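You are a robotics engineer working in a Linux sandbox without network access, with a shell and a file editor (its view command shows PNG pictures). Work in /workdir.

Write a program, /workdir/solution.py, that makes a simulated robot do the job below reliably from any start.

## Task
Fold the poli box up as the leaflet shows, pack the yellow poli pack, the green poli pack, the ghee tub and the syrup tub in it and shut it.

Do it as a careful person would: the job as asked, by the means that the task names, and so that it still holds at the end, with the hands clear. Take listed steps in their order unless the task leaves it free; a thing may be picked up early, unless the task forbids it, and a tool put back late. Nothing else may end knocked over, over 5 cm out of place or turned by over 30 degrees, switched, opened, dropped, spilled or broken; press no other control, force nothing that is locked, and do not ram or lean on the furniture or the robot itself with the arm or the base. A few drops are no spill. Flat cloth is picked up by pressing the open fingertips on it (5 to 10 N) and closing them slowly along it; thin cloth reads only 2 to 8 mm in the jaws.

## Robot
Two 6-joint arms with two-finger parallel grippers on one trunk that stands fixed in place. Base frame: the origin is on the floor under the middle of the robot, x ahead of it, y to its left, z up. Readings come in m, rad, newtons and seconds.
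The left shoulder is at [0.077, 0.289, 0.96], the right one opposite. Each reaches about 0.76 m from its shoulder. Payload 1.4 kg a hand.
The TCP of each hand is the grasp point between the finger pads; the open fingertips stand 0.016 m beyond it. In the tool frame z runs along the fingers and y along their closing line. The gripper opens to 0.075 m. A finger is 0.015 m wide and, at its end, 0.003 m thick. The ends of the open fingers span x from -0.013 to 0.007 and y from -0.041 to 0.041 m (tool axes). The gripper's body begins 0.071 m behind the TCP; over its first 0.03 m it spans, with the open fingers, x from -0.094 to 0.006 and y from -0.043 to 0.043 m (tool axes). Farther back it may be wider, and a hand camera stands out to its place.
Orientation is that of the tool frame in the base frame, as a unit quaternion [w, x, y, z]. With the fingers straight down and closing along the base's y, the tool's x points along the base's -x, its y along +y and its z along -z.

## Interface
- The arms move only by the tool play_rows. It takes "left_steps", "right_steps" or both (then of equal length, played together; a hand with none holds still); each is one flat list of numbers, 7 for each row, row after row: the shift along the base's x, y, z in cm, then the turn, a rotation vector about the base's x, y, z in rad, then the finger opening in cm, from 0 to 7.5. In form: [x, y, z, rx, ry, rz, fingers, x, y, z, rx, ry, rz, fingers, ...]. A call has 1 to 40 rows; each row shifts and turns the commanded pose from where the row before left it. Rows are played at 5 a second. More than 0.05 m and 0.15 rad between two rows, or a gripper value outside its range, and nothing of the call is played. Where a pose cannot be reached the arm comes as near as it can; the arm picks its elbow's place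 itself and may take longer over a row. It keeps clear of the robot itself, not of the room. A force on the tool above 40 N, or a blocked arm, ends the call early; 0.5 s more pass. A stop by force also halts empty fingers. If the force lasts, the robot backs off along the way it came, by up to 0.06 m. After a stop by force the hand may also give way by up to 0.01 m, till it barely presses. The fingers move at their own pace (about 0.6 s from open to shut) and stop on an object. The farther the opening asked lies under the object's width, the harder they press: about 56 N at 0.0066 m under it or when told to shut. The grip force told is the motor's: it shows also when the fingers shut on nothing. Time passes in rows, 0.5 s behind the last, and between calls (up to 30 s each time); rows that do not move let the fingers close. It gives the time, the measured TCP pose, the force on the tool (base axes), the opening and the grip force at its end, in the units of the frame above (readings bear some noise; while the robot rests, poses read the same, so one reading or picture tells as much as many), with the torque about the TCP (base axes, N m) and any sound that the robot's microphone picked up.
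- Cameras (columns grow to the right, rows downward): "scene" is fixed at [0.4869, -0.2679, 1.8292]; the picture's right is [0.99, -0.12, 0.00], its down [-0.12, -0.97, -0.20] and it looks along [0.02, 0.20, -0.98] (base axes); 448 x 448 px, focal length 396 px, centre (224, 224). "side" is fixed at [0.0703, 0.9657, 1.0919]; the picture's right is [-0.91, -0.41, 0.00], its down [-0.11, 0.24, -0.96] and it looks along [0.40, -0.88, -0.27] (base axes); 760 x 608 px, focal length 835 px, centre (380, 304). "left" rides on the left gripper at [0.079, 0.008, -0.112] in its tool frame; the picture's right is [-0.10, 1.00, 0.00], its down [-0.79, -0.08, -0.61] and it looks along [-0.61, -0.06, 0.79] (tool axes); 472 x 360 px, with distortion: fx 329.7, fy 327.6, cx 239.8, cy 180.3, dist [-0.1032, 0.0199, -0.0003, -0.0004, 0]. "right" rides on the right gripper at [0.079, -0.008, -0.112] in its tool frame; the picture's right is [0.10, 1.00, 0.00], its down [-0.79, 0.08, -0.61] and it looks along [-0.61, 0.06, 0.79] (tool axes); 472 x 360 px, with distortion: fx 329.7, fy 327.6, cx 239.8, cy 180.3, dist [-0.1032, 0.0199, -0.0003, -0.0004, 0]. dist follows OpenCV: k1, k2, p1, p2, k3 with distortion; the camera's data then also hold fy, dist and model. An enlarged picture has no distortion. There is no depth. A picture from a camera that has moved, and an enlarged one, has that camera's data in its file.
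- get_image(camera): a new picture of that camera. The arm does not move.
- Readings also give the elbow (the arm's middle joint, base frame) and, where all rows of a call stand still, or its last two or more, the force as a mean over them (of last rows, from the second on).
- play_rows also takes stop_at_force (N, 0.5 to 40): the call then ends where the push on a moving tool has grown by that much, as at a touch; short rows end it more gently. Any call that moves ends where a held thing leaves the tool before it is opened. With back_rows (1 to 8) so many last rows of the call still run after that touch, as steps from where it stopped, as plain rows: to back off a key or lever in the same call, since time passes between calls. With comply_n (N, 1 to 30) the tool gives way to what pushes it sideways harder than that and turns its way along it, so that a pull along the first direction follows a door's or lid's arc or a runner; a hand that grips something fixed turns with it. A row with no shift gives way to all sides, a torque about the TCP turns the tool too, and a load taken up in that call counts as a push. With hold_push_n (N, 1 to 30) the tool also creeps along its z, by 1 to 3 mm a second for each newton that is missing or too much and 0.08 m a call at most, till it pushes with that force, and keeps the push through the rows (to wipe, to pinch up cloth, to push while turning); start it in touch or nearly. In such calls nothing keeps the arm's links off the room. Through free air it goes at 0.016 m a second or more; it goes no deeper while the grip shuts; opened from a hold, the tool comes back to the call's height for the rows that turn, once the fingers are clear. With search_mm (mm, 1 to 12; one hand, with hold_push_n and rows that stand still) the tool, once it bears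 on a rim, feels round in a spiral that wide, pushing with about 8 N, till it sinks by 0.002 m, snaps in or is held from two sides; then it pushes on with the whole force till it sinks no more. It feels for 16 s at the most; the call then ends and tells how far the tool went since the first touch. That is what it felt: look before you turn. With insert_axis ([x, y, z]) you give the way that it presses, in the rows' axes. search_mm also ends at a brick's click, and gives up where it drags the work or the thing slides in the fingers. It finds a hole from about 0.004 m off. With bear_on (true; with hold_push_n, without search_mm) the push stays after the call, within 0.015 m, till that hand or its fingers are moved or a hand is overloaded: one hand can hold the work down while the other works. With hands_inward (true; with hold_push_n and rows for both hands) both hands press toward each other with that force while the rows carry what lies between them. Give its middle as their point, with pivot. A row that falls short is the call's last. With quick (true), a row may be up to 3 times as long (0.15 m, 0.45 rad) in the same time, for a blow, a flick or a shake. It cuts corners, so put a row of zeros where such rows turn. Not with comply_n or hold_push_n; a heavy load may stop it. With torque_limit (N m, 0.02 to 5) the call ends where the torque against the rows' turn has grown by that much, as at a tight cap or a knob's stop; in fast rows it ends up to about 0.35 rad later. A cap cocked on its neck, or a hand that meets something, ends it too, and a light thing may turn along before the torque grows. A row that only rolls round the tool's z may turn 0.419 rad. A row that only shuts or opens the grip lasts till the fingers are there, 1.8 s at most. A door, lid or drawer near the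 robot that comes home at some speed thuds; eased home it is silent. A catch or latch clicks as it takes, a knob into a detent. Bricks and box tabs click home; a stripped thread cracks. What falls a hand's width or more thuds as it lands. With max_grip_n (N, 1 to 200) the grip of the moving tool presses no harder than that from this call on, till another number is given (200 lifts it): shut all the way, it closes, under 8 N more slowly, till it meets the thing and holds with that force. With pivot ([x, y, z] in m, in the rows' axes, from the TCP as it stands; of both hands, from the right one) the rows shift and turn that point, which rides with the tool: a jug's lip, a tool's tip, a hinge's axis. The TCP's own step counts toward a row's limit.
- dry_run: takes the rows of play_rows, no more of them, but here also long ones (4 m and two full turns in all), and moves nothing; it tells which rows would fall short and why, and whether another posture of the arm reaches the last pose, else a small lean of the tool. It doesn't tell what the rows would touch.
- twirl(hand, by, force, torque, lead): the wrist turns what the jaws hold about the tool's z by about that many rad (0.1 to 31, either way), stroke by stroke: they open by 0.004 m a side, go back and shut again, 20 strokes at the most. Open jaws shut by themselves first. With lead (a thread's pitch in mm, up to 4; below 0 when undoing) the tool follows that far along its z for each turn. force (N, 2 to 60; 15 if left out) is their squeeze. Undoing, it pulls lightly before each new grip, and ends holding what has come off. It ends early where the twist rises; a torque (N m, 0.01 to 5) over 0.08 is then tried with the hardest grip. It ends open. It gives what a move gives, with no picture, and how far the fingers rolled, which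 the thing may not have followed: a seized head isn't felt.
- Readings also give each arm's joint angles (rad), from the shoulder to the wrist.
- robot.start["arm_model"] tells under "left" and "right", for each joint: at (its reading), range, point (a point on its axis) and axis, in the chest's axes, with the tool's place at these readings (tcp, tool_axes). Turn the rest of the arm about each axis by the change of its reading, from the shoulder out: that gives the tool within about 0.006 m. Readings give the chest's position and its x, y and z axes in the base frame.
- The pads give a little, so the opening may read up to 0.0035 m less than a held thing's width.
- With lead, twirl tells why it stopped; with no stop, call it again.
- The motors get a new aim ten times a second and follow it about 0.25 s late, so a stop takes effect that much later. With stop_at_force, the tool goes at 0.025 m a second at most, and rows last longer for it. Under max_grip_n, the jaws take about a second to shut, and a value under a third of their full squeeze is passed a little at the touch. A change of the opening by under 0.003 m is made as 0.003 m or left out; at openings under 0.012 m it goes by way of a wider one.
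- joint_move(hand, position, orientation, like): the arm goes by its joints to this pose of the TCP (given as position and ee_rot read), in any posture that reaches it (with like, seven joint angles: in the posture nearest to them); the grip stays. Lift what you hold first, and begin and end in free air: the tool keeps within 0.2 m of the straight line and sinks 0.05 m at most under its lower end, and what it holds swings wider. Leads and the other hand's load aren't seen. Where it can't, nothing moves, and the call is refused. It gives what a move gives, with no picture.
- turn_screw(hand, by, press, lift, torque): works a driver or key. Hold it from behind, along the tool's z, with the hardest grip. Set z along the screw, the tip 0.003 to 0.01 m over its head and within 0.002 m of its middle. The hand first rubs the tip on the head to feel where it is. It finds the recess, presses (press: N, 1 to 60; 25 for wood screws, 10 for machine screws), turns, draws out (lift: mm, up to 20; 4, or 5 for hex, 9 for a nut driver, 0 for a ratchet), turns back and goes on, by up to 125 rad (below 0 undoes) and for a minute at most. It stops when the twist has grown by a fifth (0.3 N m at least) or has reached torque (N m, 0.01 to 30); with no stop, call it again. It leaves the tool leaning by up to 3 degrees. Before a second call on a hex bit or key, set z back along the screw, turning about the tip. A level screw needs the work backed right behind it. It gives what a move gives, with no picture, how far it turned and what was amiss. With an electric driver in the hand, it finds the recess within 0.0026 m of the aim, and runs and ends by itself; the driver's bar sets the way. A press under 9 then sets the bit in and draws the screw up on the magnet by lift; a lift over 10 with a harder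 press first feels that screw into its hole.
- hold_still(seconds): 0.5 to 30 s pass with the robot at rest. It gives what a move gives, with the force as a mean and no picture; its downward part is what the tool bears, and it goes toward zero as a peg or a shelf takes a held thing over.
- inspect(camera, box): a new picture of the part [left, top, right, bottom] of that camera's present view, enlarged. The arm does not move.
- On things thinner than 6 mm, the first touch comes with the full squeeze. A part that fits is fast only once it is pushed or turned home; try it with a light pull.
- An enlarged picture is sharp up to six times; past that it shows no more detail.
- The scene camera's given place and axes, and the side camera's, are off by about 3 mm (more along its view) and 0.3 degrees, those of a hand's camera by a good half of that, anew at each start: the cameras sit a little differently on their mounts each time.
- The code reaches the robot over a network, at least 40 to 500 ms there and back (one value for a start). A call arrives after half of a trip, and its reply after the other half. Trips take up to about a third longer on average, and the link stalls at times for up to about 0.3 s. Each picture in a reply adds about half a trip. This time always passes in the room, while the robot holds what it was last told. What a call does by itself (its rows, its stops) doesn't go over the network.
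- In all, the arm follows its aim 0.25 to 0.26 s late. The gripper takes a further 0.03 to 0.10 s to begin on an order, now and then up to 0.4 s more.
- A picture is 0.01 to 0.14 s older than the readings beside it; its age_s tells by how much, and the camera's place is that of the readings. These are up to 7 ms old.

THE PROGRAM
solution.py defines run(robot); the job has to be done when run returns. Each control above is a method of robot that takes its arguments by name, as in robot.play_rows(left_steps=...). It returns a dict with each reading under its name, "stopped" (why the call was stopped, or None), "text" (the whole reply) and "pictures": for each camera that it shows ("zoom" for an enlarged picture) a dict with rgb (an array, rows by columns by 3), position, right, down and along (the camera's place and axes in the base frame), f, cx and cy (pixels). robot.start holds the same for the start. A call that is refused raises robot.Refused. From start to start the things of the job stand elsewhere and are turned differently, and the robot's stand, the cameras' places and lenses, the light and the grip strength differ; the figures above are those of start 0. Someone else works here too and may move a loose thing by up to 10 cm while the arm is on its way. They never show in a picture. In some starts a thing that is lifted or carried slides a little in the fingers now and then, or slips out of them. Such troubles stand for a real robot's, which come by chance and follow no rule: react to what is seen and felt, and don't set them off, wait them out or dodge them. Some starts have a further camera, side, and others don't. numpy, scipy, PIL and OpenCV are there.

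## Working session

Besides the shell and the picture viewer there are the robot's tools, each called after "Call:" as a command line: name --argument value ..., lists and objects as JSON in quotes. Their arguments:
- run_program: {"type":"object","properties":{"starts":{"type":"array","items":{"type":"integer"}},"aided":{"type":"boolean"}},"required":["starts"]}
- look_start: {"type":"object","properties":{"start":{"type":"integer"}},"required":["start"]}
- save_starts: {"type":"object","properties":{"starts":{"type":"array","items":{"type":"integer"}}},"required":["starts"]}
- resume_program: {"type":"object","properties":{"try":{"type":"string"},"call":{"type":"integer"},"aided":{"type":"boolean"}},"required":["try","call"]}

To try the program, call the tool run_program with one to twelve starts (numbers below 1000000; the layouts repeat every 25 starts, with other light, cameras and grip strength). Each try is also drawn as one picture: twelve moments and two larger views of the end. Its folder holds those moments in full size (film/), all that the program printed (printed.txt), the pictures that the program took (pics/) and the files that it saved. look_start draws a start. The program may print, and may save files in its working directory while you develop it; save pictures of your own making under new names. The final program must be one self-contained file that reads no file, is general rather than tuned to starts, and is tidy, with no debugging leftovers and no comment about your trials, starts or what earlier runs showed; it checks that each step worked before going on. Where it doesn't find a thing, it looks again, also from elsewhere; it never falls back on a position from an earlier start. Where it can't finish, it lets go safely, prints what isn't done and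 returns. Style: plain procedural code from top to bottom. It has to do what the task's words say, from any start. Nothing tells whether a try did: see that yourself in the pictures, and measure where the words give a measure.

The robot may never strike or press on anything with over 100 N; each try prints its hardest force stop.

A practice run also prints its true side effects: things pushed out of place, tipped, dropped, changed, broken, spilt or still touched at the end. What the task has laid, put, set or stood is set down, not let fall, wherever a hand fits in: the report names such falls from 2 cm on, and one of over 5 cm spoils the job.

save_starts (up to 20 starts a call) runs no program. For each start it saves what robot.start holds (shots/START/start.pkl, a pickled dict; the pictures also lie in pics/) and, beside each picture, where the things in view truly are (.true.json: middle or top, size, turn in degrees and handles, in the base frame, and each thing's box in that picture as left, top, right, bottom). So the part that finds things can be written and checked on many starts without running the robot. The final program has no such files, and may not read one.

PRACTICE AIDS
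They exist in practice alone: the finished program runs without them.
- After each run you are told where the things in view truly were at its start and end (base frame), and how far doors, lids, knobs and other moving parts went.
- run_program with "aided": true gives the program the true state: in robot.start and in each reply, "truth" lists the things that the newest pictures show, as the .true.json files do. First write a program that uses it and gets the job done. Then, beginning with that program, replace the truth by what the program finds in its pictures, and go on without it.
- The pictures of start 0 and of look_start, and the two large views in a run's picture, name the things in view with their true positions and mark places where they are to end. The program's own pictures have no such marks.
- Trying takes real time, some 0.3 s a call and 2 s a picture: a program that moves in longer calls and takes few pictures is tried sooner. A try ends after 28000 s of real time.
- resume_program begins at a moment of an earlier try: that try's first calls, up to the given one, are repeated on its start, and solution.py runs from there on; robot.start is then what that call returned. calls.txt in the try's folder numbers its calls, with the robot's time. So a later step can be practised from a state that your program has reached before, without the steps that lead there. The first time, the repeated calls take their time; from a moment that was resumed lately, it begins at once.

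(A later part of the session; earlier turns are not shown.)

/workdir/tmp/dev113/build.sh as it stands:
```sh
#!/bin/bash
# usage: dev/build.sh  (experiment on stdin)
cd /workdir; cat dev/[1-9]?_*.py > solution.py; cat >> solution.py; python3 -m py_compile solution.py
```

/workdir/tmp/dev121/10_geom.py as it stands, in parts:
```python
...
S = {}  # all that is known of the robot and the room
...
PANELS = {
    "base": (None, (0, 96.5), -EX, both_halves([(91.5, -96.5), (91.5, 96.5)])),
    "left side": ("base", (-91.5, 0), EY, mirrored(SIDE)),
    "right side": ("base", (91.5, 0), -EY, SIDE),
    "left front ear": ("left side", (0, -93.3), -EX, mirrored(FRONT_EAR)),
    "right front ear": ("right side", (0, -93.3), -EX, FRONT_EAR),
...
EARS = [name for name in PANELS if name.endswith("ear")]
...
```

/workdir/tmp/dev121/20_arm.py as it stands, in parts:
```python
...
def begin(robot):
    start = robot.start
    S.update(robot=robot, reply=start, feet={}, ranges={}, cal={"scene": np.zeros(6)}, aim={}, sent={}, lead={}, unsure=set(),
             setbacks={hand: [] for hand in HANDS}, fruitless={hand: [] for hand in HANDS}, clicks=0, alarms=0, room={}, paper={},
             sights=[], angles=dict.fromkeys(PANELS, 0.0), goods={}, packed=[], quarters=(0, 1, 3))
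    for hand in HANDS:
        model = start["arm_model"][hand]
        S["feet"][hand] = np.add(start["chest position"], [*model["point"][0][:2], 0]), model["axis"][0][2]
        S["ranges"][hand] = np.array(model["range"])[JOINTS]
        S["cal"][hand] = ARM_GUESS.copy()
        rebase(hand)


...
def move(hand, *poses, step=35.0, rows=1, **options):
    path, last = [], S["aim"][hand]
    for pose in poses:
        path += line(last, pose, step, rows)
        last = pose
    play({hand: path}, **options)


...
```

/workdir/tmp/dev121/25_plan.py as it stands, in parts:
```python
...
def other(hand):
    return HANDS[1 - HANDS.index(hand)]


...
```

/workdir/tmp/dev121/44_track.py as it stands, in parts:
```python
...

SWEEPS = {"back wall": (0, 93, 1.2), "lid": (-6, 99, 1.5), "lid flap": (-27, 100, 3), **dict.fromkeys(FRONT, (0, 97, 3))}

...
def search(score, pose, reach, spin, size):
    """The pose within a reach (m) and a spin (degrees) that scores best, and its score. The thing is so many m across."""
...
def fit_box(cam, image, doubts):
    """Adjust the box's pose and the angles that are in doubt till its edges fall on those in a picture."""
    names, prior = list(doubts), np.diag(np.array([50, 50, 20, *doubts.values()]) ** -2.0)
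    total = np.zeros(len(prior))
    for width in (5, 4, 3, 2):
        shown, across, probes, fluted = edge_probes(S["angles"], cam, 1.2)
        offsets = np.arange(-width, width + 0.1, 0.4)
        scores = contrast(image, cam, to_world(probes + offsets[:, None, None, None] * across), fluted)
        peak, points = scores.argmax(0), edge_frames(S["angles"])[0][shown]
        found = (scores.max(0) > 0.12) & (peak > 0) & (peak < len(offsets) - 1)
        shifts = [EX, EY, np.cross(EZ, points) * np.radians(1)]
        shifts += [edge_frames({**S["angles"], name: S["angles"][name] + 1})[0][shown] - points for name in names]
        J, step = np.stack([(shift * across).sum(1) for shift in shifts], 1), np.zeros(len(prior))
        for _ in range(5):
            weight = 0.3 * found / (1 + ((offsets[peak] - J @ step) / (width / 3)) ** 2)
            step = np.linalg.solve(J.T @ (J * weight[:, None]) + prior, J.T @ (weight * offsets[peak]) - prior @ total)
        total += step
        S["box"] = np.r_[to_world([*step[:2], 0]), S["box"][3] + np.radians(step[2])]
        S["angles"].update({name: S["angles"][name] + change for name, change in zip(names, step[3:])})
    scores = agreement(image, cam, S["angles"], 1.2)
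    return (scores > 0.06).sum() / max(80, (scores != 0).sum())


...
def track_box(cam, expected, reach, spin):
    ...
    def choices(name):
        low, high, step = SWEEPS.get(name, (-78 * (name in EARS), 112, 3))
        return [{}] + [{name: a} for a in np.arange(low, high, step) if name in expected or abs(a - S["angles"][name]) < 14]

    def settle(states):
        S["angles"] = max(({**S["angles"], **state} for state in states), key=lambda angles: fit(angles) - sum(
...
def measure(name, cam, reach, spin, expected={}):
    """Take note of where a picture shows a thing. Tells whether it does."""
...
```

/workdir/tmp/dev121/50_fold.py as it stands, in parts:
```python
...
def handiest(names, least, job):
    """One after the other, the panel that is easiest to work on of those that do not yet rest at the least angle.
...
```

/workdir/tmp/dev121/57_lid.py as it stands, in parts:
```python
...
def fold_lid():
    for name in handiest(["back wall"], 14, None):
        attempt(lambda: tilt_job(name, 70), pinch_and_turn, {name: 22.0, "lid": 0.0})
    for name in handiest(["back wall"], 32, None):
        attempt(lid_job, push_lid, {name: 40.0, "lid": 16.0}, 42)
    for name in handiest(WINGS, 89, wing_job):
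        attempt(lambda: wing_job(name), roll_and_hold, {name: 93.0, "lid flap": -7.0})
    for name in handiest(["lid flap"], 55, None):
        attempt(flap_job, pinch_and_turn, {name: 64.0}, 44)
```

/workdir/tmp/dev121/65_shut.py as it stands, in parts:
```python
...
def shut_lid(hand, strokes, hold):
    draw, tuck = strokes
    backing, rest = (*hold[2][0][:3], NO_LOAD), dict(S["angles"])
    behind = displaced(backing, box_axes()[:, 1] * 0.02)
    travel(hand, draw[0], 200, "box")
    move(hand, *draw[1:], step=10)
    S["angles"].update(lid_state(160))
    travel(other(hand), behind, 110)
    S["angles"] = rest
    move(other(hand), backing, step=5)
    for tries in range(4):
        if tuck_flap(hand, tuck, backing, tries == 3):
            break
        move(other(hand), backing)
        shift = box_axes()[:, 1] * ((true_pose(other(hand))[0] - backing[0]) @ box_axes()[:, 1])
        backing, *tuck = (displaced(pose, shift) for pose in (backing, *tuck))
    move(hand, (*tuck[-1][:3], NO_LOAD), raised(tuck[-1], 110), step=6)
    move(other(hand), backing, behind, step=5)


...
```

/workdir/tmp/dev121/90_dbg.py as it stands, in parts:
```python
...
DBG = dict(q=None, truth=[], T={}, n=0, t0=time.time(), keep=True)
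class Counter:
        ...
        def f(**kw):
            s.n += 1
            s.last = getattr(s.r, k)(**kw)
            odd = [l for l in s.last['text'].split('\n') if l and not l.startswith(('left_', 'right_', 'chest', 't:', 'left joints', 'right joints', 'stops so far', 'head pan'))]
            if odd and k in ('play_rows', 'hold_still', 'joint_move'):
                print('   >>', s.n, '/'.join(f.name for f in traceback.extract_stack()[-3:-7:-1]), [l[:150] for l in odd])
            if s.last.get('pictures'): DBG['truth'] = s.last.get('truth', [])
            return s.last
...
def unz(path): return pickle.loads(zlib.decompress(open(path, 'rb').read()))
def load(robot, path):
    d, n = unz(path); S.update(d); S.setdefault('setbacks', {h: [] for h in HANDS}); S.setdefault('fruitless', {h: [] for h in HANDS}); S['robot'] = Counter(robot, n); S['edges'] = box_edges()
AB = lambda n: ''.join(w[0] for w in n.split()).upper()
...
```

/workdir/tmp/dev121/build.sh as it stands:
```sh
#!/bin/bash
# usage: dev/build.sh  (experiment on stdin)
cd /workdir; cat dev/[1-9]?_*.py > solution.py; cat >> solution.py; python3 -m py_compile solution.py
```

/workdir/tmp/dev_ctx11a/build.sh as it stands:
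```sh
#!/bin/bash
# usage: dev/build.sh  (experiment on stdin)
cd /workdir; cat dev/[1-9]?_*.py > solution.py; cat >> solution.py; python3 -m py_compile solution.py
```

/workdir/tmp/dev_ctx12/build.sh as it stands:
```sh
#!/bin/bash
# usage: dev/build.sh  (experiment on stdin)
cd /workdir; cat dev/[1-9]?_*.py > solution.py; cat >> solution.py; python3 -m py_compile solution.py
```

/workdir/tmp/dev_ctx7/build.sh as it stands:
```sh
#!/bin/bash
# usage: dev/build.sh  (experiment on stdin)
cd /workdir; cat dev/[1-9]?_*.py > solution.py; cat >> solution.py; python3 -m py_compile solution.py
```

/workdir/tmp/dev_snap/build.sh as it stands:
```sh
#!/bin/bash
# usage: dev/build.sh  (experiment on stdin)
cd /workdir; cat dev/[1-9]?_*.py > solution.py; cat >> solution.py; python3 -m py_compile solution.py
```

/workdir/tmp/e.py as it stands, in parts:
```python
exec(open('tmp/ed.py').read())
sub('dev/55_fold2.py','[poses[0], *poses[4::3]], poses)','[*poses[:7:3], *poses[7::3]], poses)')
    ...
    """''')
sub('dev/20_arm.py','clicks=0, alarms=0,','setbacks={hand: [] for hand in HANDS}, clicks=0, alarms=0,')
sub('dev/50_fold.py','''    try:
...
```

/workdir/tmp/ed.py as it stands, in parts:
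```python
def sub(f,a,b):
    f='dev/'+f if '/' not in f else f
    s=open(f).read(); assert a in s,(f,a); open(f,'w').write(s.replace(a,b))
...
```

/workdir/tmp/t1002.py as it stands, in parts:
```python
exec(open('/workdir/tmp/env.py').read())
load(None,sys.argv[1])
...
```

Call:
resume_program --try "121_start1009" --call 441 --aided true

```text
start 1009: the program ran to its end; ended at 1604 s after 43 calls; force stops 0; side effects: poli tray was pushed out of place; picture: runs/123_start1009/film.png
truly, at the start (base frame, m): poli box middle [0.43, 0.156, 0.741], turned 48.0 degrees; poli pack middle [0.731, -0.012, 0.757], turned -39.0 degrees; poli box inside top [0.429, 0.157, 0.743], turned 48.0 degrees; poli pack middle [0.681, -0.075, 0.757], turned -39.0 degrees; ghee tub middle [0.593, -0.113, 0.759], turned -39.0 degrees; syrup tub middle [0.663, -0.169, 0.759], turned -39.0 degrees; poli box back wall middle [0.341, 0.237, 0.741], turned to -0.0 degrees (shut 90.0, open 0.0); poli box left back ear middle [0.263, 0.152, 0.741], turned to 0.0 degrees (shut 90.0, open 0.0); poli box left side middle [0.352, 0.071, 0.741], turned to 0.0 degrees (shut 90.0, open 0.0); poli box right back ear middle [0.419, 0.322, 0.741], turned to 0.0 degrees (shut 90.0, open 0.0); poli box lid middle [0.255, 0.315, 0.741], turned to 0.0 degrees (shut 90.0, open 0.0); poli box right side middle [0.508, 0.242, 0.741], turned to 0.0 degrees (shut 90.0, open 0.0); poli box left lid wing middle [0.182, 0.239, 0.741], turned to 0.0 degrees (shut 90.0, open 0.0); poli box right lid wing middle [0.324, 0.396, 0.741], turned to 0.0 degrees (shut 90.0, open 0.0); poli box front wall middle [0.519, 0.075, 0.741], turned to -0.0 degrees (shut 90.0, open 0.0);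 poli box left front ear middle [0.443, -0.012, 0.741], turned to -0.0 degrees (shut 90.0, open 0.0)
truly, at the end (base frame, m): poli box middle [0.452, 0.178, 0.741], turned 154.0 degrees; poli pack middle [0.471, 0.216, 0.756], turned -26.0 degrees; poli box inside top [0.451, 0.177, 0.743], turned 154.0 degrees; poli pack middle [0.445, 0.168, 0.756], turned 154.0 degrees; ghee tub middle [0.462, 0.111, 0.758], turned -112.0 degrees; syrup tub middle [0.396, 0.143, 0.758], turned -118.0 degrees; poli box wall top middle [0.493, 0.262, 0.79], turned to 89.0 degrees (shut 90.0, open 0.0); poli box inner wall middle [0.491, 0.259, 0.766], turned to 90.2 degrees (shut 90.0, open 0.0); poli box front wall middle [0.494, 0.265, 0.766], turned to 89.4 degrees (shut 90.0, open 0.0); poli box right side middle [0.369, 0.218, 0.766], turned to 89.8 degrees (shut 90.0, open 0.0); poli box right front ear middle [0.436, 0.289, 0.766], turned to 89.6 degrees (shut 90.0, open 0.0); poli box left side middle [0.534, 0.138, 0.766], turned to 90.2 degrees (shut 90.0, open 0.0); poli box left front ear middle [0.549, 0.235, 0.765], turned to 89.6 degrees (shut 90.0, open 0.0); poli box right back ear middle [0.353, 0.124, 0.766], turned to 92.5 degrees (shut 90.0, open 0.0); poli box left back ear middle [0.469, 0.067, 0.765], turned to 91.2 degrees (shut 90.0, open 0.0); poli box back wall middle [0.4, 0.071, 0.751], turned to 24.1 degrees (shut 90.0, open 0.0)
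truly, parts that move: poli box back wall turns from 90 (shut) to 0 (open) degrees: -0 at the start, -0 to 39.5 on the way, 24.1 at the end; poli box left back ear turns from 90 (shut) to 0 (open) degrees: 0 at the start, 0 to 105.3 on the way, 91.2 at the end; poli box left side turns from 90 (shut) to 0 (open) degrees: 0 at the start, 0 to 90.2 on the way, 90.2 at the end; poli box right back ear turns from 90 (shut) to 0 (open) degrees: 0 at the start, 0 to 105.6 on the way, 92.5 at the end; poli box lid turns from 90 (shut) to 0 (open) degrees: 0 at the start, 0 to 94.9 on the way, 93.3 at the end; poli box right side turns from 90 (shut) to 0 (open) degrees: 0 at the start, 0 to 90.3 on the way, 89.8 at the end; poli box left lid wing turns from 90 (shut) to 0 (open) degrees: 0 at the start, 0 to 93.4 on the way, 93.4 at the end; poli box right lid wing turns from 90 (shut) to 0 (open) degrees: 0 at the start, 0 to 92.8 on the way, 92.8 at the end
```

```bash
cd /workdir; cut -c1-220 runs/123_start1009/log.txt | head -30; ls runs/123_start1009/pics/*png | tail -20 | xargs -n1 basename | tr '\n' ' '
```

```text
    see box #442 q0.87  d[0, 0, 0] err[-5, -1, 0] L=18(12) RLW=97(92) LF=96(62)
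shut_lid BW=88 L=93 LF=87
  slide tray [447, 71, 124] -> [747, -209, 134]
    see tray #453 q1.00  d[13, 14, 1]
  slide box [335, 344, 22] -> [415, 124, 152]
    see box #464 q0.81  d[2, -1, 0] err[-3, 1, 1] LLW=94 LF=96(62)
  ready [417, 123, 153] merit 48 l c10 [0, 112, 198] t22 r17 r c3 [0, 103, 38] t26 r56 cpu 8
  peek 0 #468 l gap 75.1 f 0 lag [-2  4  0] +1d F [-8  6  4] | LF=62 L=12 RLW=92 LLW=93 BW=26 RBE=90 LBE=90 RS=90 LS=90 WT=89 B=([-4, -12, 0], 0, 0)
  peek 1 #470 l gap 75.1 f 0 lag [-3 10  1] +2d F [-3  1  2] | LF=62 L=13 RLW=92 LLW=93 BW=25 RBE=90 LBE=90 RS=90 LS=90 WT=89 B=([-4, -29, 0], 0, 0)
  peek 2 #472 l gap 75.1 f 0 lag [-1  6  1] +2d F [-9  5  5] | LF=62 L=15 RLW=92 LLW=93 BW=34 RBE=90 LBE=90 RS=90 LS=90 WT=89 B=([-4, -49, 0], 0, 0)
  peek 3 #474 l gap 75.1 f 0 lag [-4 10  4] +2d F [-4  0  1] | LF=62 L=20 RLW=92 LLW=93 BW=40 RBE=90 LBE=90 RS=90 LS=90 WT=89 B=([-5, -65, 0], 1, 0)
  peek 4 #476 l gap 75.1 f 0 lag [-4 16 13] +4d F [-3 -2 -4] | LF=67 L=35 RLW=92 LLW=93 BW=39 RBE=90 LBE=90 RS=90 LS=90 WT=89 B=([-5, -65, 0], 1, 0)
  peek 5 #478 l gap 75.1 f 0 lag [-1  2  7] +1d F [-5  0 -1] | LF=70 L=82 RLW=92 LLW=93 RBE=90 LBE=90 BW=14 RS=90 LS=90 WT=89 B=([-5, -65, 0], 1, 0)
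  peek 6 #480 l gap 75.1 f 0 lag [-1 21 14] +4d F [-11  -4  -2] | LF=76 L=95 RLW=92 LLW=93 RBE=95 LBE=95 RS=90 BW=9 LS=90 WT=89 B=([-5, -65, 0], 1, 0)
  peek 7 #482 l gap 75.1 f 0 lag [-3 44 35] +11d F [ -8  -4 -14] | LF=107 L=93 RLW=93 LLW=93 RBE=105 LBE=104 WT=89 RS=90 LS=90 BW=12 B=([-6, -65, 0], 1, 0)
  peek 8 #484 l gap 75.1 f 0 lag [ 4 -2 -3] -1d F [-6 -1  2] | WT=89 IW=90 FW=89 RS=90 RFE=90 LS=90 LFE=90 RBE=92 LBE=91 BW=24 B=([-6, -65, 0], 1, 0)
501_zoom.png 502_zoom.png 504_zoom.png 513_zoom.png 515_zoom.png 524_zoom.png 527_zoom.png 529_left.png 531_left.png 533_left.png 535_left.png 537_left.png 539_left.png 541_left.png 543_left.png 545_left.png 
```

```bash
cd /workdir; cat > tmp/shuts.py <<'EOF'
import sys,re
for r in sys.argv[1:]:
    L=open(r+'/log.txt').read()
    if '== shut' not in L: continue
    L=L[L.index('== shut'):]
    a=L.index('  ready'); last=[int(x) for x in re.findall(r'[#@](\d+)',L[:a])] or [int(re.findall(r'@(\d+) stage pack',open(r+'/log.txt').read())[0])]
    rd=L[a:].split('\n')[0]; m=re.search(r'see box #(\d+).*',L[a:])
    print(r[5:], int(m[1])-last[-1], rd[8:88], '|', m[0][13:40])
EOF
python3 tmp/shuts.py runs/113_start* runs/119_start* runs/121_start*; grep -n "TORQUE =" dev/*.py
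```

```text
113_start136 27 [349, 304, 170] merit 49 l c0 [0, 125, 197] t10 r17 r c9 [0, 103, 38] t16 r96 cp | q0.95  d[1, 3, 0] err[7, -2
113_start137 26 [471, -9, 47] merit 25 r c10 [0, 131, 195] t22 r3 l c12 [0, 103, 38] t29 r91 cpu | q0.94  d[1, -3, -1] err[3, 
113_start138 26 [442, -73, 35] merit 40 r c10 [0, 128, 196] t22 r13 l c12 [0, 103, 38] t29 r86 c | q0.94  d[2, -3, 0] err[-3, 
113_start139 26 [330, 246, 171] merit 49 l c0 [0, 139, 192] t10 r30 r c14 [-12, 103, 38] t29 r79 | q0.98  d[0, 5, 1] err[-1, -
113_start140 26 [405, 138, 153] merit 52 l c5 [0, 137, 193] t14 r20 r c12 [0, 103, 38] t29 r86 c | q0.94  d[1, 2, 0] err[-2, 4
113_start141 26 [355, 288, -160] merit 37 l c0 [0, 140, 186] t0 r38 r c12 [0, 103, 38] t29 r66 c | q0.93  d[-1, 0, 0] err[-5, 
113_start142 27 [484, 141, 132] merit 39 l c5 [0, 128, 197] t14 r-9 r c4 [0, 103, 38] t26 r-97 c | q0.95  d[1, 3, 0] err[-2, -
113_start143 26 [439, 64, 142] merit 37 l c5 [0, 131, 189] t10 r10 r c12 [0, 103, 38] t29 r88 cp | q0.95  d[2, 4, 0] err[5, 1,
113_start144 26 [511, -51, 39] merit 39 r c10 [0, 140, 186] t20 r5 l c14 [12, 103, 38] t29 r83 c | q0.95  d[1, -3, -1] err[-2,
113_start145 28 [481, 227, 156] merit 43 l c0 [0, 137, 187] t0 r5 r c13 [12, 103, 38] t29 r-95 c | q0.95  d[1, 4, -1] err[-9, 
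113_start146 28 [448, 183, 138] merit 44 l c0 [0, 127, 196] t10 r-2 r c6 [12, 103, 38] t26 r-98  | q0.94  d[2, 4, 0] err[-1, 1
113_start147 26 [372, 126, 159] merit 52 l c5 [0, 120, 193] t10 r24 r c12 [0, 103, 38] t29 r79 c | q0.93  d[0, 1, 0] err[1, 0,
119_start148 26 [450, 73, 144] merit 30 l c5 [0, 135, 187] t10 r11 r c12 [0, 103, 38] t29 r86 cp | q0.94  d[1, 2, 0] err[1, -1
119_start149 26 [373, 90, 162] merit 43 l c10 [0, 135, 187] t20 r33 r c3 [0, 103, 38] t26 r45 cp | q0.95  d[-1, 2, 1] err[2, 0
119_start152 26 [380, 152, 165] merit 52 l c5 [0, 140, 186] t10 r29 r c12 [0, 103, 38] t29 r74 c | q0.93  d[2, 3, 0] err[3, -2
119_start153 26 [449, 102, 142] merit 40 l c10 [0, 126, 197] t22 r7 r c5 [-12, 103, 38] t26 r63  | q0.95  d[-1, 5, 5] err[2, 1
119_start154 26 [355, 214, -176] merit 54 l c0 [0, 136, 188] t0 r36 r c9 [0, 103, 38] t15 r70 cp | q0.93  d[-1, 7, 0] err[6, 1
119_start155 28 [339, 273, -158] merit 38 l c0 [0, 135, 187] t0 r42 r c14 [12, 103, 38] t29 r-10 | q0.95  d[0, 8, -2] err[-8, 
119_start156 26 [351, 132, -182] merit 44 l c5 [0, 142, 180] t12 r38 r c12 [0, 103, 38] t29 r58  | q0.95  d[1, 1, 0] err[2, 1,
119_start157 71 [327, -196, 361] merit 57 r c0 [0, 135, 187] t0 r36 l c12 [0, 103, 38] t29 r66 c | q0.95  d[-1, -19, 1] err[0,
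119_start158 28 [442, 240, 146] merit 47 l c0 [0, 129, 196] t10 r-1 r c4 [0, 103, 38] t26 r-107  | q0.95  d[1, 3, 0] err[5, -5
119_start159 26 [352, 185, 177] merit 50 l c0 [0, 132, 189] t0 r35 r c12 [0, 103, 38] t29 r65 cp | q0.95  d[1, 3, 0] err[-3, 2
121_start1000 26 [314, 236, 176] merit 46 l c0 [0, 127, 190] t0 r30 r c12 [0, 103, 38] t29 r74 cp | q0.95  d[0, 3, 0] BW=88 L=9
121_start1001 26 [448, 63, 143] merit 42 l c10 [0, 128, 196] t22 r10 r c12 [0, 103, 38] t29 r86 c | q0.95  d[1, 2, 0] BW=87 L=9
121_start1003 26 [382, 168, 159] merit 50 l c5 [0, 135, 194] t14 r24 r c12 [0, 103, 38] t29 r83 c | q0.95  d[1, 3, 0] BW=87 L=9
121_start1004 26 [374, 296, -160] merit 56 l c0 [0, 129, 190] t0 r35 r c12 [0, 103, 38] t29 r64 c | q0.94  d[0, 1, 0] BW=87 L=9
121_start1005 26 [517, -49, 43] merit 34 r c10 [0, 137, 186] t20 r1 l c4 [0, 103, 38] t26 r91 cpu | q0.97  d[3, -5, -1] BW=87 L
121_start1006 26 [340, 118, 171] merit 46 l c5 [0, 148, 178] t12 r35 r c12 [0, 103, 38] t29 r65 c | q0.95  d[1, 4, 0] BW=87 L=9
121_start1007 26 [399, -54, 25] merit 47 r c10 [0, 140, 181] t15 r23 l c12 [0, 103, 38] t29 r73 c | q0.94  d[1, -1, 0] BW=87 L=
121_start1008 26 [358, 215, -186] merit 50 l c0 [0, 130, 190] t0 r26 r c14 [12, 103, 38] t29 r72  | q0.94  d[-1, 3, 0] BW=87 L=
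121_start1009 43 [416, 123, 152] merit 48 l c10 [0, 112, 198] t22 r17 r c3 [0, 103, 38] t26 r57 c | q0.67  d[-4, 22, 5] BW=43 L
121_start1010 26 [478, -52, 45] merit 44 r c10 [0, 127, 195] t22 r0 l c12 [0, 103, 38] t29 r94 cp | q0.94  d[2, -4, -1] BW=87 L
121_start1011 26 [338, 223, -175] merit 52 l c0 [0, 126, 191] t0 r36 r c9 [0, 103, 38] t15 r72 cp | q0.94  d[0, 5, 0] BW=87 L=9
dev/50_fold.py:5:TORQUE = 1.6  # what a crease needs to go on folding, N mm for each mm of its length
```

```bash
cd /workdir; cat > tmp/e1.py <<'EOF'
exec(open('tmp/ed.py').read())
sub('44_track.py','''        low, high, step = SWEEPS.get(name, (-78 * (name in EARS), 112, 3))
        return [{}] + [{name: a} for a in np.arange(low, high, step) if name in expected or abs(a - S["angles"][name]) < 14]
''','''        low, high, step = SWEEPS.get(name, (-78 * (name in EARS), 112, 3))
        angles = np.arange(low, min(high, S["utmost"].get(name, high)), step)
        return [{}] + [{name: a} for a in angles if name in expected or abs(a - S["angles"][name]) < 14]
''')
sub('44_track.py','''        S["angles"].update({name: S["angles"][name] + change for name, change in zip(names, step[3:])})
''','''        for name, change in zip(names, step[3:]):
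            S["angles"][name] = min(S["angles"][name] + change, S["utmost"].get(name, 180.0))
''')
sub('20_arm.py','''sights=[], angles=dict.fromkeys(PANELS, 0.0), goods={}''','''sights=[], angles=dict.fromkeys(PANELS, 0.0), utmost={}, goods={}''')
sub('57_lid.py','''    for name in handiest(["lid flap"], 55, None):
''','''    S["utmost"]["lid flap"] = 65.0  # it springs back at least so far; seen edge on, it could be taken for folded farther
    for name in handiest(["lid flap"], 55, None):
''')
sub('65_shut.py','''    move(other(hand), backing, step=5)
    for tries''','''    move(other(hand), backing, step=5)
    S["utmost"].clear()
    for tries''')
sub('90_dbg.py',"S.setdefault('fruitless',","S.setdefault('utmost', {}); S.setdefault('fruitless',")
EOF
python3 tmp/e1.py
cat > tmp/t.py <<'EOF'
exec(open('/workdir/tmp/env.py').read())
DBG['keep']=False
for run,st in (('121_start1009',None),('113_start146',None),('113_start147',None),('119_start159',None),('121_start1008',None),('119_start152',None)):
    L=open(f'runs/{run}/log.txt').read(); L=L[L.index('pinch_and_turn LF'):]; L=L[L.index('ready'):L.index('shut_lid')+400]
    ns=[int(n) for n in re.findall(r'see box #(\d+)',L)]
    load(None,sorted(glob.glob(f'runs/{run}/state_*.pkz'))[0]); print(run); A=None
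    for n in ns[:9]:
        small,name,cam,reach,spin,expected,T=unz(f'runs/{run}/m_{n}_B.pkz')
        if expected.get('back wall',0)>80: break
        S.update(small); S['utmost']={'lid flap':65.}
        if A: S['angles']=A
        ok=measure(name,cam,reach,spin,expected); A=dict(S['angles'])
        now={t['name'][9:]:t['now'] for t in T if 'now' in t}
        print('     ',' '.join('%s=%.0f(%s)'%(AB(k),A[k],round(now[k]) if k in now else '') for k in ('back wall','lid','lid flap')))
EOF
OMP_NUM_THREADS=1 python3 tmp/t.py | grep -v "see box" | tr -s ' ' | tr '\n' '|' | sed 's/|1/\n1/g'
```

```text
121_start1009| BW=34() L=10() LF=61()| BW=34() L=10() LF=57()| BW=35() L=10() LF=57()| BW=35() L=10() LF=57()| BW=35() L=10() LF=57()| BW=35() L=10() LF=57()| BW=34() L=10() LF=59()
113_start146| BW=32() L=10() LF=64(63)| BW=32() L=10() LF=64(63)| BW=31() L=10(11) LF=64(63)| BW=32() L=10(11) LF=62(63)| BW=32() L=10(11) LF=62(63)| BW=32() L=10(11) LF=62(63)| BW=32() L=10(11) LF=62(63)| BW=32() L=10(11) LF=62(63)| BW=32() L=10(11) LF=61(63)
113_start147| BW=33() L=9() LF=62(63)| BW=33() L=9(12) LF=62(63)| BW=31() L=9() LF=63(63)| BW=30() L=9() LF=64(63)| BW=30() L=9() LF=64(63)| BW=30() L=9() LF=64(63)| BW=30() L=9() LF=64(63)| BW=32() L=9() LF=63(63)
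119_start159| BW=31() L=11() LF=63(62)| BW=31() L=12() LF=63(62)| BW=32() L=12() LF=63(62)| BW=32() L=12() LF=63(62)| BW=32() L=13() LF=63(62)| BW=32() L=13() LF=63(62)| BW=31() L=12() LF=57()
121_start1008| BW=34() L=9() LF=61()| BW=35() L=9() LF=60()| BW=35() L=9() LF=61()| BW=35() L=9() LF=61()| BW=35() L=9() LF=60()| BW=34() L=9() LF=61()| BW=34() L=9() LF=61()
119_start152| BW=32() L=11() LF=61(62)| BW=32() L=11(12) LF=63(62)| BW=31() L=12(12) LF=64(62)| BW=31() L=12(12) LF=64(62)| BW=31() L=12(12) LF=63(62)| BW=31() L=12(12) LF=64(62)| BW=28() L=13() LF=61(62)|
```

```bash
cd /workdir; dev/build.sh </dev/null; rm -rf tmp/dev124; cp -r dev tmp/dev124
```

```text
(no output)
```

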